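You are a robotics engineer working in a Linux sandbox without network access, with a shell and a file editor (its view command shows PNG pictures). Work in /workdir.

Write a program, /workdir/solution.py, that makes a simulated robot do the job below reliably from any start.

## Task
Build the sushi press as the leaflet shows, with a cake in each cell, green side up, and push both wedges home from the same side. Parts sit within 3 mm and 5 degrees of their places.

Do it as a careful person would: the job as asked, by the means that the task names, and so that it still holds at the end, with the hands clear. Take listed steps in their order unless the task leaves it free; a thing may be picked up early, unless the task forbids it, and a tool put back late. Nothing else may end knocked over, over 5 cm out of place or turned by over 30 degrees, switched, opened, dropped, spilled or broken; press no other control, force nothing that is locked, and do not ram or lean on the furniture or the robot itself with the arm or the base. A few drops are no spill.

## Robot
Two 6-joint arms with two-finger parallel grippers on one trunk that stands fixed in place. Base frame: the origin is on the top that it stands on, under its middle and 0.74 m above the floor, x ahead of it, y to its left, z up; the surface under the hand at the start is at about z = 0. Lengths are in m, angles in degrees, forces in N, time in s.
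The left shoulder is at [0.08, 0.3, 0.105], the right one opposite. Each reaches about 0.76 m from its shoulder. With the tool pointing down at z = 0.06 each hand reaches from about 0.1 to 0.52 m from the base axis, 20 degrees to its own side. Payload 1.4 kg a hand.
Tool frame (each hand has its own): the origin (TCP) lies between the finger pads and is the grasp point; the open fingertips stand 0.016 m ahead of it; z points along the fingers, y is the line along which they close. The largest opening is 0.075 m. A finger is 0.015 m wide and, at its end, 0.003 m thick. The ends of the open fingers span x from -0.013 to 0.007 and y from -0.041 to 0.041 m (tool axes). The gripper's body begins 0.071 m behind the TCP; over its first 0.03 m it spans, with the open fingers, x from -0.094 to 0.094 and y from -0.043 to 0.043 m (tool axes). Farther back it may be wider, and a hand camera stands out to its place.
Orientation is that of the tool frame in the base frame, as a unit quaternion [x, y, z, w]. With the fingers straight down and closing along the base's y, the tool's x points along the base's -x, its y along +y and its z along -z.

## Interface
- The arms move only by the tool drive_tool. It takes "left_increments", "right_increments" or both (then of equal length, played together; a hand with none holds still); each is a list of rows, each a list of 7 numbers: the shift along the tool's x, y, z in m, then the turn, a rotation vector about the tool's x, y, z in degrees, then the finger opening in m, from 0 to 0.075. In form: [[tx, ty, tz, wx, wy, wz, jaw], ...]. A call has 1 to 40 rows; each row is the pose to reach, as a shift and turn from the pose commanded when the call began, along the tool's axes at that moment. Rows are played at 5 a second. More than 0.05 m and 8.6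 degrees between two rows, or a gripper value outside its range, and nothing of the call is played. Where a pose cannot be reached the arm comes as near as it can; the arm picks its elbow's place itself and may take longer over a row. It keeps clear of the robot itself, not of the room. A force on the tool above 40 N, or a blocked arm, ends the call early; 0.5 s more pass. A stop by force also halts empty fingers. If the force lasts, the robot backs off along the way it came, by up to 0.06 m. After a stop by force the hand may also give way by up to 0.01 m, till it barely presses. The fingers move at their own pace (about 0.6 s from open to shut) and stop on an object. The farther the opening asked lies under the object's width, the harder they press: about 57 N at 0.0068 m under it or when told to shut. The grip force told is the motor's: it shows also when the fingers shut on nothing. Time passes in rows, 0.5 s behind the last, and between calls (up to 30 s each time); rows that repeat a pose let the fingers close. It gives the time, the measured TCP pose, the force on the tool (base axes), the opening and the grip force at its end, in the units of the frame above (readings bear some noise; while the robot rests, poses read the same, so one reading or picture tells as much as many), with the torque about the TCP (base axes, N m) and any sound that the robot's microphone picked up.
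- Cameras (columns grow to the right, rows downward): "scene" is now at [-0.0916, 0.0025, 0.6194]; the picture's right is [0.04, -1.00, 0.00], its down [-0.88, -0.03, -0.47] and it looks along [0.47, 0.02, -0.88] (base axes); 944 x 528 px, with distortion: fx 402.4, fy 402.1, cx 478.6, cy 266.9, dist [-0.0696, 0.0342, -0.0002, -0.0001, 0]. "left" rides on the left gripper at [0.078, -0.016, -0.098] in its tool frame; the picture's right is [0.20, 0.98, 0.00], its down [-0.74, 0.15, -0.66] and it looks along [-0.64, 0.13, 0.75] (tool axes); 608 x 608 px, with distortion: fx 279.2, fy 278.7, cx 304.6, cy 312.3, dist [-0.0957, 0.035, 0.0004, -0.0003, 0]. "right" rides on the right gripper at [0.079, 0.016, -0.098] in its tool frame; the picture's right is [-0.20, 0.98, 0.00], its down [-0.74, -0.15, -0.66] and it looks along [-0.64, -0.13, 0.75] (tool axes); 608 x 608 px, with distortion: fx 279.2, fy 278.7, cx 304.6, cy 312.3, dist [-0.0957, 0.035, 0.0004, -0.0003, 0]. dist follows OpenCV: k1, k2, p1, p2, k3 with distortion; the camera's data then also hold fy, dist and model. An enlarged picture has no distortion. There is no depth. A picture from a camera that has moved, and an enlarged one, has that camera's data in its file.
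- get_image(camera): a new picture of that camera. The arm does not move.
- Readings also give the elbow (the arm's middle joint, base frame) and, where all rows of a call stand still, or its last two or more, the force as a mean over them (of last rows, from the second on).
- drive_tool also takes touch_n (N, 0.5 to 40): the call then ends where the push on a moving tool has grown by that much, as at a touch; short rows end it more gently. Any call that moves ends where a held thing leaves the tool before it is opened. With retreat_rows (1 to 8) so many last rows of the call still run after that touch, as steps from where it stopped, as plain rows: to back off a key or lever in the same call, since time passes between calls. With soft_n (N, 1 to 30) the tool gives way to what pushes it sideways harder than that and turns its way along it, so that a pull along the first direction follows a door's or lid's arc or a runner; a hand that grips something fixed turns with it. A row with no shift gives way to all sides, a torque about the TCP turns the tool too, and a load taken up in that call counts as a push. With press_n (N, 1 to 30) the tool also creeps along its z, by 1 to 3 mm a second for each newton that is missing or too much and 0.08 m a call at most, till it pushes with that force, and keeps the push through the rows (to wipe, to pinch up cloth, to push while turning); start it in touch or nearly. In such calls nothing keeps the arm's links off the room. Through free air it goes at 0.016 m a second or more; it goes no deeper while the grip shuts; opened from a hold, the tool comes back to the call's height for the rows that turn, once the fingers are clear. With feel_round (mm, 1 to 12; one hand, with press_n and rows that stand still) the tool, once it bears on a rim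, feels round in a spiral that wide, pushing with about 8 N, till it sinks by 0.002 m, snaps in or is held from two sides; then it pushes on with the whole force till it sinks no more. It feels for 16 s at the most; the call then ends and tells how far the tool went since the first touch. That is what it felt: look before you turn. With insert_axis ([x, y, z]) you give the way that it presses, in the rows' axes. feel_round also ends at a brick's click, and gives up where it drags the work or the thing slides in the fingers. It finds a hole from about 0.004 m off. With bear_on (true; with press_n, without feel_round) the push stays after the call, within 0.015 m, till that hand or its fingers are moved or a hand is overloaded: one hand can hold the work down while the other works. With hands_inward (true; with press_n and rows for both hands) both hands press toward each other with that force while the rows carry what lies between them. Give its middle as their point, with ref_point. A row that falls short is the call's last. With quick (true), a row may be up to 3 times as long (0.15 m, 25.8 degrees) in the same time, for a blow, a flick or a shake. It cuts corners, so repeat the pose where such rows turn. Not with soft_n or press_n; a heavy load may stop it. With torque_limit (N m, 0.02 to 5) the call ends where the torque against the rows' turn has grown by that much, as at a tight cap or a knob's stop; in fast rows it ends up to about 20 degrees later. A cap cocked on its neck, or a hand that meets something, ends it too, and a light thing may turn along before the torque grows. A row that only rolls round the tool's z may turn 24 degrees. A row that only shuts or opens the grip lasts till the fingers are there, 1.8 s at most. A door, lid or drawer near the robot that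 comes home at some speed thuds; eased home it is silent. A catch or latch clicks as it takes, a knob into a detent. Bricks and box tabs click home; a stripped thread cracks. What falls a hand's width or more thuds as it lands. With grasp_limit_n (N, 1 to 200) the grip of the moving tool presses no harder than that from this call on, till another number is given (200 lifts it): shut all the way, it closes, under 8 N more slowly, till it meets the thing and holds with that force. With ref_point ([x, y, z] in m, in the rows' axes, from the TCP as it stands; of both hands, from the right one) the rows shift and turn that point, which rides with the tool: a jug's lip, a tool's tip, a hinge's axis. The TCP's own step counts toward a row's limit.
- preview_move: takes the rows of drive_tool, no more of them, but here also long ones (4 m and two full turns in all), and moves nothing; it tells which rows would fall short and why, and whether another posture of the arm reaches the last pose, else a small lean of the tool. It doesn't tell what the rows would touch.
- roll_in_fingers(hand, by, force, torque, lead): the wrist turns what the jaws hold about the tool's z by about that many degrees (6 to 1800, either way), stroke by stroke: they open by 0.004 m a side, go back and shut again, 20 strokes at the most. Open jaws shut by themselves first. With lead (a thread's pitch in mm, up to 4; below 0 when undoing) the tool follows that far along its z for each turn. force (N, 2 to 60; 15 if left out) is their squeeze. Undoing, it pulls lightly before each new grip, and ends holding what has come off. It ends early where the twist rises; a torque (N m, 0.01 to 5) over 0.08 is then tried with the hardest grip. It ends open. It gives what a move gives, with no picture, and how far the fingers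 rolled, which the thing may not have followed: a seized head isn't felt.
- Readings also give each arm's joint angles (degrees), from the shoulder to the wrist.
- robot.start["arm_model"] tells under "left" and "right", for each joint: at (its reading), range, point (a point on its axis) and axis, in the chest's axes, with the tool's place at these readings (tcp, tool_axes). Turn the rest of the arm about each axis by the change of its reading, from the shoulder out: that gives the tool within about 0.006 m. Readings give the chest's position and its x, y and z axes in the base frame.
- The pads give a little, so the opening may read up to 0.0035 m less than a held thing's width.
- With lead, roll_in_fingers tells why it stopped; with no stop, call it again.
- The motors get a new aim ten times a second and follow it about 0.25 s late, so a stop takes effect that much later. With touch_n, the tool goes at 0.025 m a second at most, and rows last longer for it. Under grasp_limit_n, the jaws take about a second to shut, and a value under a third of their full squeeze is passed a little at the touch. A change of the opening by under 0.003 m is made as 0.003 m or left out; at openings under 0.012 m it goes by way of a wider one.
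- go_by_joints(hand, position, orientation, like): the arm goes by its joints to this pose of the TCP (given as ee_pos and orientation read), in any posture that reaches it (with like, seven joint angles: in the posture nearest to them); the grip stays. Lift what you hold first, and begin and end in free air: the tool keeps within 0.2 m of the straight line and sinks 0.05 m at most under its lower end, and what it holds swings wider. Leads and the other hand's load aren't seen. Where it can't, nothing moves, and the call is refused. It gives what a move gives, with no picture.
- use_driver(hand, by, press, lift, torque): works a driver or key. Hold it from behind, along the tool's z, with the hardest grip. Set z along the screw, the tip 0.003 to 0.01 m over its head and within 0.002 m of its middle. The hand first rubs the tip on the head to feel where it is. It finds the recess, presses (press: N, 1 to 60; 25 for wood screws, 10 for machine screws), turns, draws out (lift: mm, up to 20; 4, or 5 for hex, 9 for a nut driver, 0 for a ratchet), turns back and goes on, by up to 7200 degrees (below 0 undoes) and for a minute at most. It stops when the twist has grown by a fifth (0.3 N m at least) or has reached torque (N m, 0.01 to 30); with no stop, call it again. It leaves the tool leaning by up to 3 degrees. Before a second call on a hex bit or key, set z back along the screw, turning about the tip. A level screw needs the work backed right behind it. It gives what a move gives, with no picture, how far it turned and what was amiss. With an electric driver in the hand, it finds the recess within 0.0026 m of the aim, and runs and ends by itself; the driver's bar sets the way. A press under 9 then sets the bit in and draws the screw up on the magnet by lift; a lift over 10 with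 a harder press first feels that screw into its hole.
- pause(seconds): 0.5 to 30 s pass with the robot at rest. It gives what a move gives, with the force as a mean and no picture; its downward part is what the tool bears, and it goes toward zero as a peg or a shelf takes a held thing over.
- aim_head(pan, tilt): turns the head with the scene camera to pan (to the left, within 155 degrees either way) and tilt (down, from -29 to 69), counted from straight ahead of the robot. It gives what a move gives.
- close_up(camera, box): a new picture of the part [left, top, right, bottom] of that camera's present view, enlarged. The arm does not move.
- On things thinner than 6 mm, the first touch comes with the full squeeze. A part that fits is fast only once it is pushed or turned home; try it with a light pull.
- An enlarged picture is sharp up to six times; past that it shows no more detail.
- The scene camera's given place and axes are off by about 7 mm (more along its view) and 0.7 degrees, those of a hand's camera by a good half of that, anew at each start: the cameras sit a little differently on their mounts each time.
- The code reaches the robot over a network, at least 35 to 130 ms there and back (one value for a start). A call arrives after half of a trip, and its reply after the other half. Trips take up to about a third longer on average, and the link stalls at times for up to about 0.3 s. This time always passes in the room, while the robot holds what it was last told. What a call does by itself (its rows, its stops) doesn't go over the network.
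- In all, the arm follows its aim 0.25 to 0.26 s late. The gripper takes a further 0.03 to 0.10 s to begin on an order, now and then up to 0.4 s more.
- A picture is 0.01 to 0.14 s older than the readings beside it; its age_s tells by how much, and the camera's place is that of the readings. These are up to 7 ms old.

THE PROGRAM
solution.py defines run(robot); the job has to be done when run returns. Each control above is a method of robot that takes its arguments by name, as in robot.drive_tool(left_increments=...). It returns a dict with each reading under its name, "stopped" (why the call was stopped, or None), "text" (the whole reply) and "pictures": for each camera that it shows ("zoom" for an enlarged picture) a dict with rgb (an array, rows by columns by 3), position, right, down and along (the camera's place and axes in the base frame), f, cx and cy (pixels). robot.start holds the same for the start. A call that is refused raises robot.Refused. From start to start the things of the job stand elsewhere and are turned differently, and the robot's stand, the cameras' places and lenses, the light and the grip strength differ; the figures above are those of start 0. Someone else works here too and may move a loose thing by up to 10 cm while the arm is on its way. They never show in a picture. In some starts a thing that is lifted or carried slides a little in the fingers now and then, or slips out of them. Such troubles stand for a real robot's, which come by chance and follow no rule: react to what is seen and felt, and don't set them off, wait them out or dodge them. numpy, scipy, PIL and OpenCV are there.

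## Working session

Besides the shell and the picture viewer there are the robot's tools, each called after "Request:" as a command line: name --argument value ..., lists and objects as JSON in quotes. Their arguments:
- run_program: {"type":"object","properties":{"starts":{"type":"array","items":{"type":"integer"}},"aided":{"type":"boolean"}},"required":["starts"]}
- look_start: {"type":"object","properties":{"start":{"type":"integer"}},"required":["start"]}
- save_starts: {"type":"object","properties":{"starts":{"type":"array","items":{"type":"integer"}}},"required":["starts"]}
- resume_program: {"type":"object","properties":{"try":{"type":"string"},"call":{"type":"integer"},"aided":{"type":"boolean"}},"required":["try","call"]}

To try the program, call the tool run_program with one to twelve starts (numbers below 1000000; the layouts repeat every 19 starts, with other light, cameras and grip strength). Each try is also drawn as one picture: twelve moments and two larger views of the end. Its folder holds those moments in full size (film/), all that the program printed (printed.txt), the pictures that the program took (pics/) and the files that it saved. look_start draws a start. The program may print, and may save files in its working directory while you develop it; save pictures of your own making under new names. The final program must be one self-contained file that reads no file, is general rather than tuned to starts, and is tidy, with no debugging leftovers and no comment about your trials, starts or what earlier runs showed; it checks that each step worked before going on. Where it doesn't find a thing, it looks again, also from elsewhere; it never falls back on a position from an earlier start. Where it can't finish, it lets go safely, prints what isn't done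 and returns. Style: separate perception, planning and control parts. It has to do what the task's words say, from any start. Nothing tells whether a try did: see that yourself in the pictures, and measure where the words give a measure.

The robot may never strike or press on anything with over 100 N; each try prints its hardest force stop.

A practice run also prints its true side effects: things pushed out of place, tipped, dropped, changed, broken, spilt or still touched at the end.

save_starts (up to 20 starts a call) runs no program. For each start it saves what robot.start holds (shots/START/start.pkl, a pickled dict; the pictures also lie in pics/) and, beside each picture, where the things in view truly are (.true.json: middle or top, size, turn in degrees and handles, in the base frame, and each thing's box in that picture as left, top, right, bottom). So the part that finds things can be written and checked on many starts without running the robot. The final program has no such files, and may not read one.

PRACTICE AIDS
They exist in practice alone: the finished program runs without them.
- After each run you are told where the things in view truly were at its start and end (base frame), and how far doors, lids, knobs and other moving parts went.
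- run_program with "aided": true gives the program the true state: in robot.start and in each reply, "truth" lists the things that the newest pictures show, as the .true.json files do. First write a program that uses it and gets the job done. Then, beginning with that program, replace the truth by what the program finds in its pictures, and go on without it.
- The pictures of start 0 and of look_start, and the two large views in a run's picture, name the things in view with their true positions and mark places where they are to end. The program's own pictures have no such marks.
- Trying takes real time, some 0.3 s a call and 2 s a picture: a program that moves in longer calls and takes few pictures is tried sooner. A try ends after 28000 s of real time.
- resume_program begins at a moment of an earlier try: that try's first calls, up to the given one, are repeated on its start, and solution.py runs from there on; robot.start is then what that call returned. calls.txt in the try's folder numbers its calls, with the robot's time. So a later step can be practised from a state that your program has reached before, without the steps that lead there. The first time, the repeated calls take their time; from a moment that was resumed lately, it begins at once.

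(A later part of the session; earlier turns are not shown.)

View /workdir/dev/a.png

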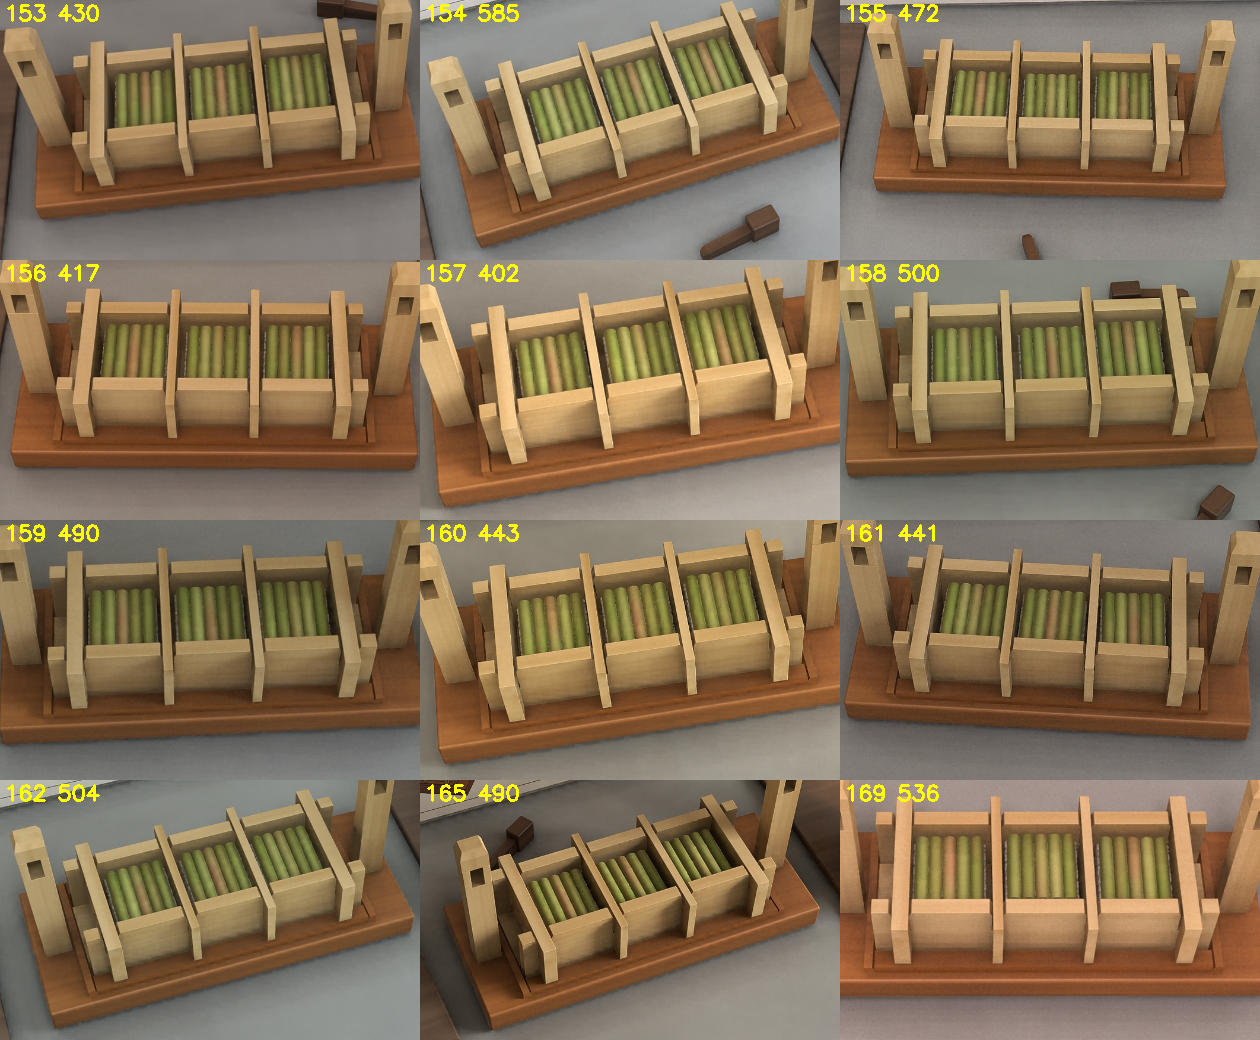

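```bash
cd /workdir && cat src/36_eyes.py
```

```text
# ======================================================================================
# Perception: taking pictures and keeping the world up to date
# ======================================================================================
SURE, GOOD, FAIR, POOR = 0.7, 0.52, 0.45, 0.35


def box_round(lens, camera, points, margin):
    """The box of a camera's plain picture that holds the points and a margin (m) round them."""
    points = (np.asarray(points)[:, None] + margin * np.vstack([np.eye(3), -np.eye(3)])).reshape(-1, 3)
    local = apply(inverse(camera), points)
    flat = np.clip(local[:, :2] / np.maximum(local[:, 2:], 0.02), -1.4, 1.4)
    square = np.minimum((flat ** 2).sum(1, keepdims=True), 2.0)
    bent = flat * (1 + lens['dist'][0] * square + lens['dist'][1] * square ** 2)
    pixels = bent * lens['f'] + (lens['cx'], lens['cy'])
    size = np.array(lens['rgb'].shape[1::-1])
    span = size * np.clip((np.ptp(np.clip(pixels, 0, size), axis=0) / size).max(), 0.22, 1)
    middle = (np.clip(pixels, 0, size).min(0) + np.clip(pixels, 0, size).max(0)) / 2
    corner = np.clip(middle - span / 2, 0, size - span)
    return [int(v) for v in np.r_[corner, corner + span]]


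def carried_over(covariance, source, target):
    """The covariance of one frame's pose as felt in another frame."""
    A = adjoint(inverse(target) @ source)
    return A @ covariance @ A.T


def seat_priors(slot, base, fall):
    """The ways in which a part may lie after it was let go that far out of its slot, the right one first."""
    body, home = slot.body, slot.body.T
    if body.kind == 'wedge':
        tipped = home @ shift(y=-10.75 * MM) @ turn(X, 6 * DEG) @ shift(y=7 * MM)
        return [Prior(body, spread((0.7, slack, 0.25), (tilt, 1, 1.5)), T)
                for T, slack, tilt in ((home, 2.5, 0.4), (tipped, 4, 1.2), (tipped @ shift(y=-10 * MM), 7, 3))]
    twist, middle = min(4.0, 0.15 / body.shape.radius), pose(body.shape.centre)
    priors = [Prior(body, spread(2 + out / (4 * MM), twist + out / (3 * MM), middle), moved(home, out * base.T[:3, 2]))
              for out in dict.fromkeys((0.0, fall / 2, fall))]
    if body.kind == 'cake':
        tumbles = [turn(axis, angle * DEG) for axis in (X, Y) for angle in (30, -30, 60, -60, 90, -90)] + [OVERTURNED]
        priors += [Prior(body, spread(4, 8, middle), home @ lying('cake', tumble)) for tumble in tumbles]
    return priors + [Prior(body, priors[0].covariance, T) for T in body.look_alikes()]


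def toppled_priors(body, slot, base):
    """The ways in which a long wall may lean or lie, in the press or beside it, after it was pushed over."""
    middle, edge, outward = pose(body.shape.centre), (FLOOR_TOP - SLAB_TOP) * MM, np.sign(slot.local[1, 3])
    over = [shift(y=-s * 5 * MM, z=edge) @ turn(X, s * lean * DEG) @ shift(y=s * 5 * MM, z=-sunk * MM)
            for s in (1, -1) for lean, sunk in ((90, 11), (90, 4), (60, 6), (35, 6), (18, 6))]
    off = [shift(y=outward * out * MM, z=(height - SLAB_TOP) * MM) @ turn(X, -outward * lean * DEG) @ inverse(middle)
           for lean, out, height in ((130, 38, 18), (120, 43, 15), (150, 33, 21), (210, 47, 21))]
    return [Prior(body, spread((3, 4, 2), (8, 1, twist), middle), slot.poses(base)[0] @ T)
            for poses, twist in ((over, 1), (off, 2.5)) for T in poses]


class Eyes:
    """Takes pictures and fits the world and the arms' calibrations to them."""

    def __init__(self, rig, arms, world):
        self.rig, self.arms, self.world = rig, arms, world
        self.lenses, self.whites = rig.robot.start['pictures'], {}
        self.scene = self.scene_prior = None

    def _picture(self, name, camera=None, points=None, margin=0.0):
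        lens = self.lenses[name]
        box = [0, 0, *lens['rgb'].shape[1::-1]] if points is None else box_round(lens, camera.T, points, margin)
        return self.rig.call('close_up', camera=name, box=box)['pictures']['zoom']

    def _classified(self, name, view, whole):
        """Whole pictures tell the colour of the table in this camera, by which materials are told apart."""
        whites = self.whites.setdefault(name, [])
        white = view.table_colour() if whole and len(whites) < 3 else None
        if white is not None:
            whites.append(white)
        colours = np.array(whites or [np.full(3, np.median(view.coarse))])
        view.classify(np.median(colours / colours[:, 1:2], axis=0) * np.median(colours[:, 1]), self.world.bodies)
        return view

    def aim_head(self, pan):
        self.rig.call('aim_head', pan=float(pan), tilt=58.0)
        self.scene = None

    def scene_view(self, points=None, margin=0.0):
        picture = self._picture('scene', self.scene, points, margin)
        if self.scene is None:
            self.scene = Node(told_pose(picture))
            self.scene_prior = Prior(self.scene, spread((5, 5, 8), 0.6))
        screens = [node for arm in self.arms.values() for node in arm.nodes()]
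        return self._classified('scene', View(picture, self.scene, screens, 4 * MM), points is None)

    def hand_view(self, arm, points=None, margin=0.0, hiders=()):
        picture = self._picture(arm.side, arm.camera, points, margin)
        arm.update(told_pose(picture) @ inverse(arm.calibration.told_mount))
        screens = arm.nodes()
        for node in screens[len(LINKS):]:
            node.ride_on(arm.camera)
        screens = [*screens[:2], *screens[len(LINKS):-1], *hiders]
        view = View(picture, arm.camera, screens, (1.2 if arm.calibrated else 4) * MM, True)
        return self._classified(arm.side, view, points is None)

    def _learn(self, arm, covariance):
        arm.calibration.learn(arm.q, arm.camera.T, covariance)

    def _expect(self, arm):
        mean, covariance = arm.calibration.expected_camera(arm.q)
        return Prior(arm.camera, covariance, mean)

    # ---------------------------------------------------------------- the scene camera
    def find_base(self):
        """Finds the base in the whole scene picture."""
        view = self.scene_view()
        zone = self.world.zone() if self.world.home is not None else ((0.1, 0.6), (-0.45, 0.45))
        seated = self.world.press()[1:] if self.world.of_kind('base') else []
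        found = search({'base': 1}, [view], [], zone, 0.25 if seated else 0.4)
        if not found:
            return None
        T = max((found[0].T @ flip for flip in symmetries('base')), key=lambda T: T[0, 1])
        if self.world.home is None:
            self.world.bodies.append(found[0])
            self.world.home = T[:3, 3] * (1, 1, 0)
        self.world.base.T = T
        return view

    def _follow_press(self, views, parts, slack=1):
        """Fits the press near its place by some parts of it; gives the agreement, or None if they are hidden."""
        base = self.world.base
        views = views or [self.scene_view(base.corners(), 10 * MM)]
        before, pairs = base.T, [(view, body) for view in views for body in parts]
        prior = Prior(base, base.level_spread((2 * slack, 2 * slack, 0.01), (0.01, 0.01, slack)))
        share, number, _ = locate(pairs, self.world.bodies, prior, 2 * slack)
        if share < POOR or number < 150 or np.abs(apply(before, base.shape.corners) - base.corners()).max() < 1.5 * MM:
            base.T = before
        return share if number >= 150 else None

    def check_press(self, views=None):
        """Follows the press in the scene camera, and searches for it if it shows poorly; True if it has been moved."""
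        base, press = self.world.base, self.world.press()
        before, share = base.T, self._follow_press(views, press)
        if share is None:
            return False
        for anywhere in (False, True):
            if share < GOOD:
                near = base.T
                rival = (not anywhere or self.find_base()) and self._follow_press(views, press, 1 if anywhere else 4)
                if rival and rival > max(share + 0.05, FAIR):
                    share = rival
                else:
                    base.T = near
        if share < POOR and (self._follow_press(views, [base]) or 0) < GOOD:
            raise Trouble('the press is not to be seen')
        return np.abs(apply(before, base.shape.corners) - base.corners()).max() > 4 * MM

    def toppled_walls(self, views=None):
        """The slots whose long wall no longer shows in its groove. Once the cross walls are all in, none can fall."""
        world, slots = self.world, []
        for slot in world.slots:
            if slot.kind == 'long wall' and slot.body and world.next_slot('divider'):
                views, body = views or [self.scene_view(world.base.corners(), 10 * MM)], slot.body
                prior = Prior(body, spread(0.7, 0.5))
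                share, number, _ = locate([(view, body) for view in views], world.bodies, prior, 3)
                world.seat(slot, body)
                if share < POOR and number > 120:
                    slots.append(slot)
        return slots

    def _find_toppled(self, views):
        """Looks for a missing long wall in the press or leaning on it, where it doesn't stand out by its colour."""
        world = self.world
        for slot in world.slots:
            if slot.kind == 'long wall' and slot.visit and not slot.body and world.missing([slot.kind]):
                body, fits = Body(slot.kind, np.eye(4)), []
                for prior in toppled_priors(body, slot, world.base):
                    body.T = prior.mean
                    share = locate([(view, body) for view in views], world.bodies + [body], prior, 4)[0]
                    fits.append((share - times_refuted(body, world.refuted) / 10, len(fits), body.T))
                share, _, body.T = max(fits)
                if share > GOOD:
                    world.bodies.append(body)

    def survey(self, wide=None):
        """Looks the whole table over with the scene camera: forgets what has moved and searches for what is missing."""
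        world, first = self.world, wide is not None
        (near, far), (right, left) = world.zone() * (1, 0.97) + ((0.06, 0), (0.04, 0))
        x, y = (near + far) / 2 - 0.04, world.home[1]
        views = [self.scene_view([(a, b, 0) for a in xs for b in ys], 10 * MM)
                 for xs in ((near, x), (x, far)) for ys in ((right + 0.08, y), (y, left - 0.08))]
        views.append(wide or self.scene_view())
        if first:
            self._level_scene(views)
        else:
            self.check_press(views)
        for slot in self.toppled_walls(views):
            print(f'The {slot.name} has fallen over.')
            for other in world.slots:
                if other is slot or (other.body and other.kind in CROSS_WALLS):
                    world.unseat(other)
        for body in world.loose() + ([] if first else world.of_kind(*BOARDS)):
            traces = trace_all([(view, body) for view in views], world.bodies, 5)
            share, number = agreement(traces, 2.5)
            if share < FAIR and number >= 25:
                world.bodies.remove(body)
                world.lost_at = body.middle() if world.on_press(body) else world.lost_at
        self._find_toppled(views)
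        for kinds in SEARCH_ROUNDS[1:]:
            self._search(kinds, views, 0.4 if kinds == BOARDS else 0.47)
            if first and kinds == BOARDS:
                self._level_scene(views)
                self._find_leaflet(views)
                for view in views:
                    view.classify(view.white, world.bodies)
        if first:
            self._level_scene(views)
        return views[-1]

    def _search(self, kinds, views, least):
        """Searches for the missing things of some kinds; again after a find, which may have outshone others."""
        world, zone, found = self.world, self.world.zone() + ((0, 0), (0.03, -0.03)), True
        while found and world.missing(kinds):
            total = sum(world.missing(kinds).values())
            wanted = dict.fromkeys(kinds, total) if kinds == CROSS_WALLS else world.missing(kinds)
            found = search(wanted, views, world.bodies, zone, least, world.refuted)[:total]
            world.bodies += found
            if kinds == CROSS_WALLS:
                self._gauge(found, views)

    def _gauge(self, walls, views, weight=1.0):
        """End walls and dividers differ only in thickness, so each is fitted as both."""
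        for wall in walls:
            others = [body for body in self.world.bodies if body is not wall]
            thick, thin = (rate(Body(kind, wall.T), views, others, self.world.ground(), 0.0) for kind in CROSS_WALLS)
            wall.thickness += weight * (thick.agreement - thin.agreement)
        self.world.sort_cross_walls()

    def _level_scene(self, views):
        """Corrects the scene camera's pose so that the things found lie flat on the table."""
        world, things = self.world, [body for body in self.world.bodies if body.kind != 'leaflet']
        pairs = [(view, body) for view in views for body in things]
        for reach in (6, 4):
            priors = [(world.ground() if body.kind in RESTS else Ground([])).resting_prior(body, 20, 5)
                      for body in things]
            refine(pairs, world.bodies, priors + [self.scene_prior], reach)
        for body in world.of_kind('base', *BOARDS):
            body.T = Ground([]).resting_prior(body, 1, 1).mean

    def _find_leaflet(self, views):
        """The leaflet stands behind the press; where it isn't made out, the arms keep further off."""
        leaflet = Body('leaflet', pose(self.world.home + (0.16, 0, 0)))
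        prior = Prior(leaflet, spread((18, 18, 1), (0.3, 1, 4)))
        if locate([(view, leaflet) for view in views], self.world.bodies + [leaflet], prior, 5)[0] < GOOD:
            leaflet.T = moved(prior.mean, -0.02 * X)
        self.world.bodies.append(leaflet)

    # ---------------------------------------------------------------- the hands' cameras
    def fit_press(self, arm, views, without=None):
        """Finds where the hand's camera is against the press; False if the press doesn't show as it should."""
        pairs = [(view, body) for view in views for body in self.world.press() if body is not without]
        before, prior = arm.camera.T, self._expect(arm)
        play = carried_over(spread((1.5, 1.5, 0.5), 0.3), self.world.base.T, before)
        wider = Prior(arm.camera, prior.covariance + play, prior.mean)
        share, number, _ = locate(pairs, self.world.bodies, wider, 3 if arm.calibrated else 8)
        if share < (POOR if arm.calibrated else FAIR) or number < 100:
            arm.camera.T = before
            return False
        self._learn(arm, refine(pairs, self.world.bodies, [prior], 4)[1][arm.camera])
        return True

    def fit_pushed_press(self, arm, view):
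        """The same for a press that the hand may have shifted or tilted, from which the arm must not learn."""
        prior, play = self._expect(arm), spread((1.5, 4, 0.5), (1.2, 0.2, 1.2))
        prior = Prior(arm.camera, prior.covariance + carried_over(play, self.world.base.T, arm.camera.T), arm.camera.T)
        return locate([(view, body) for body in self.world.press()], self.world.bodies, prior, 5)[0] > POOR

    def _likeliest(self, view, priors, handicap, enough=1.0, plenty=0):
        """Fits a body from each prior, unless the first agrees well enough; gives the best one's agreement and number.

        The later priors have a handicap, which grows where they have less than plenty of edge points to show.
        Rice is full of edges, so a cake is judged by its green and its grains as well.
        """
        body, fits = priors[0].node, []
        for prior in priors:
            body.T = prior.mean
            share, number, _ = locate([(view, body)], self.world.bodies, prior, 4)
            share *= number / (number + 5)
            green = view.green_match(self.world.bodies) if body.kind == 'cake' else 0.0
            grain = view.grain_match(body)
            merit = share + green + grain - handicap * bool(fits) * max(1, plenty / (number + 1)) - 0.002 * prior.cost()
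            fits.append((merit, share, len(fits), body.T))
            if grain > 0.45 or (fits[0][1] > enough and body.kind != 'cake'):
                break
        _, share, which, body.T = max(fits, key=lambda fit: fit[0])
        return share, which

    def fit_held(self, arm, view, first=False):
        """Finds how the held part sits in the fingers: as taken, or slid between the pads. False if it doesn't show.

        The first look also tells where the pads are, which a hard part then keeps to.
        """
        body, taken = arm.held, arm.camera.T @ arm.held_at
        pads, off = inverse(taken) @ arm.tool() @ PAD, 1.0 if first or body.kind == 'cake' else 0.4
        guesses = [(0, (0.7, 1.2 * off, 0.7), (off, 1, off)), (0, (6, 1.5 * off, 6), (1.5 * off, 10, 1.5 * off))]
        guesses += [(tip, (4, 1.5 * off, 4), (1.5 * off, 10, 1.5 * off)) for tip in (25, -25, 50, -50)]
        priors = [Prior(body, spread(shifts, turns, pads), taken @ pads @ turn(Y, tip * DEG) @ inverse(pads))
                  for tip, shifts, turns in guesses]
        if body.kind == 'cake':
            squeezed = min(1.0, round(arm.width() / arm.held_width, 2))
            body.shape = squashed_cake(int(np.abs(pads[:3, 1]).argmax()), squeezed)
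        handicap, plenty = (0.04, 150) if body.kind in ('long wall', *CROSS_WALLS) else (0.08, 0)
        share, slid = self._likeliest(view, priors if body.kind == 'cake' else priors[:2], handicap, plenty=plenty)
        if share < GOOD and body.kind != 'cake':
            so_far = Prior(body, priors[0].covariance)
            share, tipped = self._likeliest(view, [so_far] + priors[2:], 0.12, plenty=150)
            slid = slid or tipped
        seen = share > (FAIR if slid else POOR)
        if not seen:
            body.T = taken
        elif body.kind == 'cake' and (not slid or view.grain_match(body) > 0.3):
            arm.held_at, body.grain = body.local, view.grain_of(body)
        elif (first or slid) and share > GOOD:
            arm.held_at = body.local
        return seen

    def fit_offered(self, taker, giver):
        """Finds where one hand is against the part that the other holds, which makes up for the errors of both arms."""
        body, view = giver.held, self.hand_view(taker, giver.held.corners(), 20 * MM, giver.nodes())
        before = taker.camera.T
        play = (self._expect(taker).covariance + carried_over(self._expect(giver).covariance, giver.camera.T, before)
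                + carried_over(spread(1.5, 0.5), body.T, before))
        share, number, _ = locate([(view, body)], self.world.bodies, Prior(taker.camera, play), 5)
        if share > FAIR and number > 40:
            taker.calibration.pin(taker.q, taker.camera.T)
        else:
            taker.camera.T = before

    def fit_bar_ends(self, bar):
        """Shifts the bar along itself to where the scene camera shows its ends, which the hand's camera misses."""
        before, view, bodies = bar.T, self.scene_view(bar.corners(), 30 * MM), self.world.bodies
        locate([(view, bar)], bodies, Prior(bar, spread((0.3, 3, 3), 1.2)), 2)
        bar.T = before @ end_shift(bar, [view], bodies, 100 * MM)
        share, number, _ = locate([(view, bar)], bodies, Prior(bar, spread((5, 2, 2), 1)), 4)
        bar.T = before @ shift(x=(inverse(before) @ bar.T)[0, 3] * (share > GOOD and number > 60))

    def learn_from_grip(self, arm, grip):
        """The part's faces lie against the pads, which shows where the camera is on the hand."""
        mount = inverse(arm.held.T @ grip.square) @ arm.camera.T
        arm.calibration.learn_mount(mount, spread((50, 0.5, 50), (1, 30, 1), inverse(mount) @ PAD))
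        arm.calibration.pin(arm.q, arm.camera.T)

    def fit_loose(self, arm, body):
        """Finds a loose part near where it should be, from close by; False if it isn't there."""
        world, view = self.world, self.hand_view(arm, body.corners(), 22 * MM)
        camera_prior, fits = self._expect(arm), []
        if body.kind == 'bar':
            self.fit_bar_ends(body)
        elif body.kind in CROSS_WALLS:
            self._gauge([body], [view], 2.0)
        for T in [body.T] + body.look_alikes():
            body.T = T
            prior = world.ground().resting_prior(body, 2, 2)
            play = carried_over(camera_prior.covariance, arm.camera.T, T)
            play = play + spread(1.5, min(4.0, 0.1 / body.shape.radius))
            share, number, _ = locate([(view, body)], world.bodies, Prior(body, prior.covariance + play), 5)
            fits.append((support(share, number) * (0.95 if fits else 1), share, number, prior, body.T))
        body.support, share, number, prior, body.T = max(fits, key=lambda fit: fit[0])
        body.agreement, best = share, body
        if share < SURE:
            best = aslant(body, [view], [other for other in world.bodies if other is not body])
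        if best.agreement < SURE - 0.1 * (body.kind != 'wedge'):
            best = max(best, self._search_near(body, [view], 40 * MM) or best, key=lambda rival: rival.agreement)
        if best.agreement > share + 0.03:
            body.T = best.T
            return True
        if share < (GOOD if body.poor_views < 2 else POOR) or number < 40:
            return False
        before = arm.camera.T, body.T
        traces, covariances = refine([(view, body)], world.bodies, [camera_prior, prior], 4)
        if camera_prior.cost() + prior.cost() < 25 and agreement(traces)[0] > share - 0.15:
            self._learn(arm, covariances[arm.camera])
        else:
            arm.camera.T, body.T = before
        return True

    def _search_near(self, body, views, reach):
        others = [b for b in self.world.bodies if b is not body]
        found = search({body.kind: 1}, views, others, body.middle()[:2, None] + (-reach, reach))
        return found[0] if found else None

    def find_again(self, arm, body):
        """Searches the hand's whole picture for a part that has gone from its place; False if it doesn't show."""
        found = self._search_near(body, [self.hand_view(arm)], 0.14)
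        if found:
            body.T = found.T
        return bool(found)

    def fit_seated(self, arm, slot, fall):
        """Finds a part that was let go that far out of its slot; False if it doesn't show near there."""
        body, base = slot.body, self.world.base
        view = self.hand_view(arm, body.corners(), 30 * MM)
        self.fit_press(arm, [view], without=body)
        home = body.T
        if body.kind == 'bar':
            self.fit_bar_ends(body)
        handicap, enough = 0.12 if body.kind == 'cake' else 0.04, 1.0 if body.kind == 'wedge' else SURE
        share, _ = self._likeliest(view, seat_priors(slot, base, fall), handicap, enough)
        others = [other for other in self.world.bodies if other is not body]
        seen = share > (GOOD + 0.05 if body.kind == 'bar' else FAIR)
        seen &= body.kind != 'cake' or view.green_match(self.world.bodies) > view.green_match(others)
        if not seen:
            body.T = home
        return seen

    def search_missing(self, arm):
        """Searches the hand's whole picture for whatever is missing; gives the view."""
        view = self.hand_view(arm)
        for kinds in SEARCH_ROUNDS[2:]:
            self._search(kinds, [view], 0.5)
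        return view
```

```bash
cd /workdir && sed -n 1,495p src/30_vision.py
```

```text
# ======================================================================================
# Perception: pictures, and fitting shapes to their edges
# ======================================================================================
class Node:
    """Something whose pose is estimated: a camera, or a body with a shape. It may ride on another node."""

    def __init__(self, local, shape=None, carrier=None):
        self.local, self.shape, self.carrier = local, shape, carrier

    @property
    def T(self):
        return self.local if self.carrier is None else self.carrier.T @ self.local

    @T.setter
    def T(self, T):
        self.local = T if self.carrier is None else inverse(self.carrier.T) @ T

    def ride_on(self, carrier):
        T = self.T
        self.carrier = carrier
        self.T = T


def told_pose(picture):
    u, _, vt = np.linalg.svd(np.column_stack([picture['right'], picture['down'], picture['along']]))
    return pose(picture['position'], u @ vt)


# Colour of each material against the table's: mean, deviation and correlations of log(R/G), log(G/B) and log(G).
# Pale wood looks warmer in the shade of other wood.
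COLOURS = ((PALE, 1.0, (0.16, 0.30, 0.05), (0.027, 0.038, 0.27), (0.84, -0.65, -0.49)),
           (PALE, 0.3, (0.26, 0.44, -0.4), (0.04, 0.07, 0.35), (0.8, -0.55, -0.55)),
           (ORANGE, 1.0, (0.40, 0.44, -0.53), (0.05, 0.08, 0.27), (0.87, -0.22, -0.2)),
           (DARK, 1.0, (0.29, 0.22, -0.9), (0.062, 0.087, 0.33), (0.91, -0.61, -0.63)),
           (BOARD, 1.0, (0.18, 0.14, -0.61), (0.028, 0.039, 0.24), (0.82, -0.53, -0.53)),
           (GREEN, 1.0, (0.0, 0.49, 0.02), (0.046, 0.1, 0.18), (-0.23, -0.29, -0.37)),
           (GREEN, 0.2, (0.05, 0.68, -0.6), (0.05, 0.13, 0.35), (0.0, -0.3, -0.4)),
           (RICE, 1.0, (0.045, 0.067, -0.1), (0.037, 0.051, 0.3), (0.91, -0.65, -0.71)),
           (TABLE, 1.0, (0.0, 0.0, -0.05), (0.018, 0.02, 0.17), (0.67, -0.45, -0.4)))
BOARD_TINT = np.exp(np.array([0.18, 0, -0.14]) - 0.61)
MISTAKEN_FOR = {OTHER: dict.fromkeys(range(8), 1.0), PALE: {RICE: 0.3}, ORANGE: {DARK: 0.7, BOARD: 0.4},
                DARK: {ORANGE: 0.6, BOARD: 0.6, OTHER: 0.4}, BOARD: {DARK: 0.6, RICE: 0.4}, GREEN: {PALE: 0.4},
                RICE: {TABLE: 0.9, OTHER: 0.5}, TABLE: {RICE: 0.9}}
LIKENESS = np.array([[1.0 if a == b else MISTAKEN_FOR[a].get(b, 0.0) for b in range(8)] for a in range(8)], np.float32)
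# How little the colour of a polished material says in a camera that may face the window.
GLOSS = np.array([{DARK: 0.55, ORANGE: 0.25}.get(material, 0.0) for material in range(8)])


def material_chances(rgb, white):
    """For each pixel, the chance of each material. An overexposed red or green may be brighter than it reads."""
    logs = np.log((rgb + 4) / (white + 4)).astype(np.float32)
    features = logs @ np.array([[1, 0, 0], [-1, 1, 1], [0, -1, 0]], np.float32)
    clipped = (rgb > (242, 242, 999)) & (rgb[..., 2:] < 228)
    density = np.zeros(rgb.shape[:-1] + (8,), np.float32)
    density[..., OTHER] = 2.0
    for material, weight, mean, deviation, (a, b, c) in COLOURS:
        covariance = np.outer(deviation, deviation) * [[1, a, b], [a, 1, c], [b, c, 1]]
        root = np.linalg.inv(np.linalg.cholesky(covariance + np.diag([0.01, 0.01, 0.1]) ** 2))
        errors = features - np.float32(mean)
        least = -0.8 * np.broadcast_to(np.float32(deviation), errors.shape)
        errors[clipped] = np.maximum(errors[clipped], least[clipped])
        squares = ((errors @ root.T.astype(np.float32)) ** 2).sum(-1)
        density[..., material] += weight * np.linalg.det(root) * (1 + squares / 4) ** -3.5
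    return density / density.sum(-1, keepdims=True)


NEAREST = 0.02


def cut_at_camera(corners):
    """Corners for the part of a convex solid that lies well in front of the camera."""
    front, back = corners[corners[:, 2] > NEAREST, None], corners[corners[:, 2] <= NEAREST]
    cuts = back + (front - back) * (NEAREST - back[:, 2:]) / (front[..., 2:] - back[:, 2:])
    return np.vstack([front[:, 0], cuts.reshape(-1, 3)])


class View:
    """An enlarged picture, the camera node that took it, and the parts of the robot that hid things in it."""

    def __init__(self, picture, camera, screens, slack, glare=False):
        self.camera, self.screens, self.slack, self.glare = camera, list(screens), slack, glare
        self.focal = np.full(2, float(picture['f']))
        self.middle = np.array([picture['cx'], picture['cy']], float) - 0.5
        self.rgb = np.ascontiguousarray(picture['rgb'][..., :3])
        self.size = np.array(self.rgb.shape[1::-1])
        self.smooth = cv2.GaussianBlur(self.rgb.astype(np.float32), (0, 0), 0.7)
        self.coarse = cv2.GaussianBlur(self.smooth, (0, 0), 0.8)[::2, ::2]
        self.white = self.chances = self.likeness = self.green = None

    def _table_spots(self):
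        rows, columns = np.indices(self.coarse.shape[:2])
        return self.on_level(2 * np.stack([columns, rows], -1), 0.0)

    def table_colour(self):
        """The table's colour: the least warm of the larger areas in front of the robot. None if too little shows."""
        spots = self._table_spots()
        near = (np.abs(spots[..., 0] - 0.27) < 0.2) & (np.abs(spots[..., 1]) < 0.4) & ~self.covered([], 10 * MM)
        colours = self.coarse[near & (self.coarse[..., 1] > 50)]
        if len(colours) < 2000:
            return None
        warmth = np.log(colours[:, 0] / np.maximum(colours[:, 2], 1))
        return np.median(colours[warmth < np.percentile(warmth, 10) + 0.12], axis=0)

    def classify(self, white, bodies):
        """Tells the materials by their colour against the table's; on a board, dark wood against the board's.

        A held part is lit otherwise than the table behind it, so patches of sun are then left out of account.
        """
        holding = any(body.carrier is self.camera for body in bodies)
        light = white if holding else self._table_nearby(white, bodies)
        self.white, self.chances = white, material_chances(self.coarse, light)
        parts = [body for body in bodies if body.kind not in BOARDS]
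        for board in (body for body in bodies if body.kind in BOARDS):
            area = self.covered([board], 0.0) & ~self.covered([], 0.0)
            bare = self.coarse[area & ~self.covered(parts, 2 * MM)] if area.any() else []
            if len(bare) > 500:
                own = material_chances(self.coarse[area], np.median(bare, axis=0) / BOARD_TINT)
                brown, dark = self.chances[area][:, [BOARD, DARK]].sum(1), own[:, DARK] / (own[:, DARK] + own[:, BOARD])
                self.chances[area, BOARD], self.chances[area, DARK] = brown * (1 - dark), brown * dark
        self.likeness = self.chances @ LIKENESS.T
        self.green = (np.log((self.coarse + 4) / (light + 4)) @ (-1, 1.5, -0.5) > 0.12) & (self.coarse[..., 0] < 245)

    def _table_nearby(self, white, bodies):
        """The table's colour at each coarse pixel: brighter and warmer where the bare table near by is in the sun."""
        red, green, blue = np.moveaxis(np.log((self.coarse + 4) / (white + 4)), -1, 0)
        spots, scale = self._table_spots(), self.focal[0] / 2 / max(self.camera.T[2, 3], 0.1)
        plain = cv2.morphologyEx(green, cv2.MORPH_GRADIENT, np.ones((int(np.clip(5 * MM * scale, 5, 21)),) * 2)) < 0.12
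        grey = (np.abs(red - green - 0.04) < 0.07) & (np.abs(green - blue - 0.05) < 0.09) & (green > -0.2)
        in_front = (np.abs(spots[..., 0] - 0.3) < 0.25) & (np.abs(spots[..., 1]) < 0.6)
        bare = plain & grey & in_front & ~self.covered(bodies, 4 * MM)
        sunlit = bare & (red - blue > 0.075) & (green > 0.15)
        if sunlit.sum() < (30 * MM * scale) ** 2:
            return white
        sun, table = (ndimage.gaussian_filter(np.float32(area[::4, ::4]), 8 * MM * scale) for area in (sunlit, bare))
        share = cv2.resize(sun / (table + 1e-4), bare.shape[::-1])
        return white + (np.median(self.coarse[sunlit], axis=0) - white) * share[..., None]

    def look_up(self, layers, pixels, which):
        columns = np.clip((pixels[..., 0] * 0.5 + 0.5).astype(int), 0, layers.shape[1] - 1)
        rows = np.clip((pixels[..., 1] * 0.5 + 0.5).astype(int), 0, layers.shape[0] - 1)
        return layers[rows, columns, which]

    def covered(self, bodies, margin):
        """The coarse pixels that the robot or these bodies cover."""
        mask, back = np.zeros(self.coarse.shape[:2], np.uint8), inverse(self.camera.T)
        for node, grow in [(b, margin) for b in bodies] + [(s, margin + self.slack) for s in self.screens]:
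            for solid in node.shape.solids:
                local = apply(back @ node.T, solid.corners)
                if local[:, 2].max() > NEAREST:
                    local = cut_at_camera(local)
                    outline = cv2.convexHull(np.clip(self.pixels(local) / 2, -2e4, 2e4).round().astype(np.int32))
                    cv2.fillConvexPoly(mask, outline, 1)
                    cv2.polylines(mask, [outline], True, 1,
                                  int(np.clip(grow * self.focal[0] / local[:, 2].mean(), 1, 100)))
        return mask > 0

    def pixels(self, local):
        return local[..., :2] / np.maximum(local[..., 2:], 1e-3) * self.focal + self.middle

    def project(self, points):
        return self.pixels(apply(inverse(self.camera.T), points))

    def inside(self, pixels, border=3):
        return ((pixels > border) & (pixels < self.size - 1 - border)).all(-1)

    def shows(self, body):
        return self.inside(self.project(apply(body.T, body.shape.points[::8]))).any()

    def rays(self, pixels):
        flat = (np.asarray(pixels, float) - self.middle) / self.focal
        return np.concatenate([flat, np.ones_like(flat[..., :1])], -1) @ self.camera.T[:3, :3].T

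    def on_level(self, pixels, height):
        rays, eye = self.rays(pixels), self.camera.T[:3, 3]
        return eye + rays * ((height - eye[2]) / np.minimum(rays[..., 2:], -1e-3))

    def unhidden(self, points, bodies):
        eye = self.camera.T[:3, 3]
        seen = in_sight(eye, points, bodies, -0.1 * MM)
        seen[seen] = in_sight(eye, points[seen], self.screens, self.slack)
        return seen

    def materials_toward(self, points, bodies):
        """The material of the first body that each ray through the points meets."""
        nearest, materials = np.full(len(points), np.inf), np.full(len(points), TABLE)
        for body in in_the_way(bodies, self.camera.T[:3, 3], points):
            share, which = body.shape.entry(body.T, self.camera.T[:3, 3], points)
            materials = np.where(share < nearest, body.shape.materials[which], materials)
            nearest = np.minimum(share, nearest)
        return materials

    def green_match(self, bodies):
        """How much of the green that the picture or the bodies show is common to both."""
        rows, columns = np.nonzero(~self.covered([], 0.0)[::3, ::3])
        pixels = 6.0 * np.c_[columns, rows]
        expected = self.materials_toward(self.camera.T[:3, 3] + self.rays(pixels), bodies) == GREEN
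        seen = self.green[3 * rows, 3 * columns]
        return (expected & seen).sum() / ((expected | seen).sum() + 1)

    def grain_of(self, cake):
        """The points of a cake's rice that show here, in its own frame, and the pattern of its grains at them."""
        rows, columns = np.nonzero(~self.covered([], 2 * MM)[::2, ::2])
        eye, rays = self.camera.T[:3, 3], self.rays(4.0 * np.c_[columns, rows])
        reach, which = cake.shape.entry(cake.T, eye, eye + rays)
        rice = np.isfinite(reach) & (cake.shape.materials[which] == RICE)
        points = apply(inverse(cake.T), eye + rays[rice] * reach[rice, None])
        return (points, self._grains(cake, points, np.zeros((1, 2)))[0]) if rice.sum() > 100 else None

    def grain_match(self, cake):
        """How well the grains once seen on a cake show again at its pose, give or take a millimetre."""
        if cake.grain is None:
            return 0.0
        points, pattern = cake.grain
        shifts = np.array(list(itertools.product(np.arange(-2, 3) / 2, repeat=2)))
        return float((self._grains(cake, points, shifts) @ pattern).max())

    def _grains(self, cake, points, shifts):
        grey = np.log(self.smooth.mean(-1) + 4)
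        scale = self.focal[0] * MM / np.linalg.norm(cake.middle() - self.camera.T[:3, 3])
        fine, broad = (cv2.GaussianBlur(grey, (0, 0), width * scale) for width in (0.4, 1.3))
        patterns = np.tanh(sample(fine - broad, self.project(apply(cake.T, points)) + scale * shifts[:, None]) / 0.04)
        patterns -= patterns.mean(1, keepdims=True)
        return patterns / (np.linalg.norm(patterns, axis=1, keepdims=True) + 1e-6)


def in_the_way(nodes, eye, points):
    """The nodes that the rays from the eye through the points may meet."""
    if not len(points) or not nodes:
        return []
    rays = (points - eye) / np.linalg.norm(points - eye, axis=1, keepdims=True)
    centres = np.array([apply(node.T, node.shape.centre) for node in nodes]) - eye
    reach = np.array([node.shape.radius for node in nodes]) + 6 * MM
    met = (centres ** 2).sum(1) - np.maximum((rays @ centres.T).max(0), 0) ** 2 < reach ** 2
    return [node for node, near in zip(nodes, met) if near]


def in_sight(eye, points, nodes, grow):
    """Which points the nodes, grown by that much, leave in sight of the eye."""
    seen = np.ones(len(points), bool)
    for node in in_the_way(nodes, eye, points):
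        seen[seen] = node.shape.entry(node.T, eye, points[seen], grow)[0] > 1
    return seen


def sample(image, pixels):
    grid = pixels.reshape(len(pixels), -1, 2).astype(np.float32)
    values = cv2.remap(image, grid, None, cv2.INTER_LINEAR, borderMode=cv2.BORDER_REPLICATE)
    return values.reshape(*pixels.shape[:-1], *image.shape[2:])


EDGE_RADIUS = 0.6 * MM


class Trace:
    """The visible edge points of one body in one view, and the picture's edges near them."""

    def __init__(self, view, body, bodies, most=700):
        self.view, self.body = view, body
        shape, T = body.shape, inverse(view.camera.T) @ body.T
        local = apply(T, shape.points)
        rays = local / np.linalg.norm(local, axis=1, keepdims=True)
        facing = -np.einsum('nki,ni->nk', shape.normals @ T[:3, :3].T, rays)
        end_on = np.abs(((shape.tangents @ T[:3, :3].T) * rays).sum(1)) > 0.97
        shown = (facing.max(1) > 0) & ~end_on & ~(shape.blunt & (facing.min(1) > 0))
        keep = np.nonzero((local[:, 2] > NEAREST) & view.inside(view.pixels(local)) & shown)[0]
        keep = keep[::max(1, len(keep) // (2 * most))]
        keep = keep[view.unhidden(apply(body.T, shape.points[keep]), bodies)]
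        self.index = keep[::max(1, round(len(keep) / most))]
        self.facing = facing[self.index]
        self.points = self._rounded(rays[self.index] @ T[:3, :3])
        self.grain = float(np.clip(0.35 * MM * view.focal[0] / np.median(local[:, 2]), 1.0, 2.5))
        if len(self.index):
            self._expect(bodies)

    def _rounded(self, rays):
        """Where the edges show, as they are a little rounded: outlines where the rays graze them, creases midway."""
        shape = self.body.shape
        normals, tangents = shape.normals[self.index], shape.tangents[self.index]
        outward, grazed = normals.sum(1), np.cross(tangents, rays)
        shown = np.where(self.facing.min(1, keepdims=True) < 0,
                         grazed * (grazed * outward).sum(1, keepdims=True), outward)
        shown /= np.linalg.norm(shown, axis=1, keepdims=True) + 1e-12
        axis = outward / np.maximum(1 + (normals[:, 0] * normals[:, 1]).sum(1, keepdims=True), 0.5)
        return shape.points[self.index] + EDGE_RADIUS * shape.convex[self.index, None] * (shown - axis)

    def _frame(self):
        """Each point's pixel, the edge's direction there and its pixels to the mm."""
        view, T = self.view, inverse(self.view.camera.T) @ self.body.T
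        origin = view.pixels(apply(T, self.points))
        along = view.pixels(apply(T, self.points + MM * self.body.shape.tangents[self.index])) - origin
        scale = np.linalg.norm(along, axis=1, keepdims=True)
        return origin, along / scale, scale

    def _expect(self, bodies):
        """What should show on the inner and on the outer side of each point."""
        view, shape, rows = self.view, self.body.shape, np.arange(len(self.index))
        origin, along, _ = self._frame()
        front, across = self.facing.argmax(1), along[:, ::-1] * (1, -1)
        inward = view.project(apply(self.body.T, self.points + MM * shape.flanks[self.index, front])) - origin
        self.inward = np.sign((inward * across).sum(1))
        self.inner = shape.flank_materials[self.index][rows, front]
        beside = view.camera.T[:3, 3] + view.rays(origin - 3 * self.inward[:, None] * across)
        self.alike = view.materials_toward(beside, bodies) == self.inner

    def _colour_weights(self, grid):
        """How well the colours on both sides of each place across the edge suit it."""
        step, material = 3 * self.inward[:, None, None] * self.across[:, None], self.inner[:, None]
        inner = self.view.look_up(self.view.likeness, grid + step, material)
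        outer = np.where(self.alike[:, None], self.view.look_up(self.view.likeness, grid - step, material),
                         1 - 0.85 * self.view.look_up(self.view.chances, grid - step, material))
        least = 0.15 + self.view.glare * GLOSS[material]
        return least + (1 - least) * inner * outer

    def measure(self, reach):
        """Looks across each edge point, that many pixels both ways."""
        view = self.view
        self.origin, along, scale = self._frame()
        self.across = along[:, ::-1] * (1, -1)
        steps = np.arange(-reach - 2, reach + 3)
        grid = self.origin[:, None] + steps[:, None] * self.across[:, None]
        aside = (np.clip(0.8 * scale, 1.0, 3.0) * along)[:, None]
        rows = [sample(view.smooth, grid + k * aside) for k in (-1, 0, 1)]
        profile = sum(rows) / 3
        slope = np.linalg.norm(profile[:, 2:] - profile[:, :-2], axis=2) / 2
        drift = np.linalg.norm(rows[2] - rows[0], axis=2)[:, 1:-1] / (2 * np.linalg.norm(aside, axis=2))
        contrast = np.maximum(slope - drift, 0) / (profile[:, 1:-1].mean(2) + 40)
        before, here, after = slope[:, :-2], slope[:, 1:-1], slope[:, 2:]
        strength = np.where((here >= before) & (here > after), contrast[:, 1:-1], 0)
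        self.strength = strength ** 2 / (strength ** 2 + 0.025 ** 2) * self._colour_weights(grid[:, 2:-2])
        self.offsets = steps[2:-2] + np.clip((after - before) / np.maximum(2 * (2 * here - before - after), 1e-6),
                                             -0.5, 0.5)
        best = np.argsort(-self.strength, axis=1)[:, :6]
        self.peak_strength = np.take_along_axis(self.strength, best, 1)
        self.peak_offsets = np.take_along_axis(self.offsets, best, 1)

    def linearise(self):
        """How far each point has moved across its edge, and how that changes with the pose of each node concerned."""
        view, body = self.view, self.body
        T = inverse(view.camera.T) @ body.T
        local = apply(T, self.points)
        gone = ((view.pixels(local) - self.origin) * self.across).sum(1)
        g = self.across * view.focal / local[:, 2:]
        g = np.c_[g, -(g * local[:, :2]).sum(1) / local[:, 2]]
        h = g @ T[:3, :3]
        slopes = {body: np.c_[h, np.cross(self.points, h)], view.camera: -np.c_[g, np.cross(local, g)]}
        if body.carrier is not None:
            slopes[body.carrier] = slopes.get(body.carrier, 0) + slopes[body] @ adjoint(inverse(body.local))
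        return gone, slopes

    def weights(self):
        """What each point counts. The edges of a cake's stalks may show one upon another, and then count once."""
        if self.body.kind != 'cake':
            return np.ones(len(self.index))
        spacing = 2 * np.median(self._frame()[2])
        return 1 / np.maximum(1 - np.linalg.norm(self.origin[:, None] - self.origin, axis=2) / spacing, 0).sum(1)

    def pull(self, gone, width):
        """The offset to the likely edge of each point, and how far it is to be trusted."""
        gaps = self.peak_offsets - gone[:, None]
        weights = self.peak_strength * np.exp(-0.5 * (gaps / (width * self.grain)) ** 2)
        total = weights.sum(1)
        return (weights * gaps).sum(1) / np.maximum(total, 1e-9), total / (total + 0.15), weights.max(1)


def spread(shifts, turns, about=None):
    """The covariance of a pose from deviations (mm, degrees) along and round the axes of a frame given in its own."""
    C = np.diag(np.r_[np.broadcast_to(shifts, 3) * MM, np.broadcast_to(turns, 3) * DEG] ** 2)
    return C if about is None else adjoint(about) @ C @ adjoint(about).T


def adjoint(T):
    A = np.kron(np.eye(2), T[:3, :3])
    A[:3, 3:] = skew(T[:3, 3]) @ T[:3, :3]
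    return A


class Prior:
    """What is known of a node's pose beforehand."""

    def __init__(self, node, covariance, mean=None):
        self.node, self.covariance, self.weight = node, covariance, np.linalg.inv(covariance)
        self.mean = node.T if mean is None else mean

    def error(self):
        return to_twist(inverse(self.mean) @ self.node.T)

    def cost(self):
        return float(self.error() @ self.weight @ self.error())


def noise(trace):
    """The deviation of one edge point in pixels, widened because neighbours err alike."""
    depth = np.linalg.norm(trace.view.camera.T[:3, 3] - trace.body.T[:3, 3])
    return (1.2 + 0.4 * MM * trace.view.focal[0] / max(depth, 0.1)) * max(1.0, len(trace.index) / 150) ** 0.5


def adjust(traces, priors, widths):
    """Moves the nodes that have a prior till the edges fit; gives each node's covariance."""
    span = {prior.node: slice(6 * i, 6 * i + 6) for i, prior in enumerate(priors)}
    for width in widths:
        A, b = np.zeros((6 * len(span),) * 2), np.zeros(6 * len(span))
        for trace in traces:
            gone, slopes = trace.linearise()
            gap, trust, _ = trace.pull(gone, width)
            for node in span.keys() & slopes.keys():
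                weighted = slopes[node].T * trust / (noise(trace) ** 2 + width ** 2)
                b[span[node]] += weighted @ gap
                for other in span.keys() & slopes.keys():
                    A[span[node], span[other]] += weighted @ slopes[other]
        for prior in priors:
            A[span[prior.node], span[prior.node]] += prior.weight
            b[span[prior.node]] -= prior.weight @ prior.error()
        step = np.linalg.solve(A, b)
        for node, part in span.items():
            node.T = node.T @ from_twist(step[part])
    C = np.linalg.inv(A)
    return {node: C[part, part] for node, part in span.items()}


def trace_all(pairs, bodies, reach, most=700):
    traces = [Trace(view, body, bodies, most) for view, body in pairs if view.shows(body)]
    traces = [trace for trace in traces if len(trace.index) >= 6]
    for trace in traces:
        trace.measure(round(reach * trace.grain))
    return traces


def agreement(traces, width=1.2):
    """The share of the edge points that lie on an edge of the picture, and their number."""
    if not traces:
        return 0.0, 0
    hits = np.concatenate([trace.pull(trace.linearise()[0], width)[2] / trace.body.shape.crispness for trace in traces])
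    weights = np.concatenate([trace.weights() for trace in traces])
    return float(hits @ weights / weights.sum()), round(weights.sum())


def support(share, number):
    """How many more edge points agree than would by chance. This tells poses apart that have most edges in common."""
    return (share - 0.3) * number


def refine(pairs, bodies, priors, reach=6):
    """Fits from a good start. Pairs are (view, body); bodies are all that may hide others."""
    traces = trace_all(pairs, bodies, reach)
    covariances = adjust(traces, priors, [reach / 2, reach / 3, 1.5, 1.5, 1.2, 1.2, 1.0, 1.0])
    return traces, covariances


def proposals(pairs, bodies, prior, count):
    """The likeliest distinct poses of one node within its prior."""
    node, root = prior.node, np.linalg.cholesky(prior.covariance)
    traces = trace_all(pairs, bodies, 1, max(60, 360 // len(pairs)))
    if not traces:
        return [node.T]
    J = np.vstack([trace.linearise()[1][node] for trace in traces]) @ root
    reach = int(np.clip(2.8 * np.percentile(np.linalg.norm(J, axis=1), 80), 6, 90))
    for trace in traces:
        trace.measure(reach)
    strength = np.vstack([t.strength for t in traces])
    padded, rows = np.pad(strength, ((0, 0), (1, 1))), np.arange(len(J))
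    rng = np.random.default_rng(0)
    draws = rng.normal(size=(2500, 6)) * rng.uniform(0.3, 1.4, (2500, 1))
    width = max(reach / 12, 1.5)
    while True:
        falloff = -0.35 * (np.arange(-int(2 * width), int(2 * width) + 1)[None] / width) ** 2
        field = np.maximum(ndimage.grey_dilation(padded, structure=falloff), 0).astype(np.float32)
        columns = np.clip(np.rint(draws @ J.T).astype(int) + reach + 1, 0, 2 * reach + 2)
        score = field[rows, columns].mean(1) - 0.003 * (draws ** 2).sum(1)
        kept = []
        for i in np.argsort(-score)[:400]:
            if all(np.abs(J[::7] @ (draws[i] - k)).mean() > max(0.6 * width, 1.5) for k in kept):
                kept.append(draws[i])
            if len(kept) == 16:
                break
        if width <= 1.5:
            return [node.T @ from_twist(root @ k) for k in kept[:count]]
        jitter = np.linalg.cholesky(np.linalg.inv(J.T @ J / len(J) / (0.5 * width) ** 2 + 6 * np.eye(6)))
        draws = np.repeat(kept, 80, 0)
        draws += rng.normal(size=draws.shape) @ jitter.T * rng.uniform(0, 1.3, (len(draws), 1))
        width = max(width / 1.7, 1.5)


def locate(pairs, bodies, prior, count=3):
    """Finds one node within its prior; gives the agreement, the number of edge points and the covariance."""
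    node, results = prior.node, []
    for T in proposals(pairs, bodies, prior, count):
        node.T = T
        refine(pairs, bodies, [prior], 7)
        traces, covariances = refine(pairs, bodies, [prior], 4)
        share, number = agreement(traces)
        results.append((share - 0.002 * prior.cost(), share, number, covariances[node], node.T))
    _, share, number, covariance, node.T = max(results, key=lambda r: r[0])
    return share, number, covariance
```

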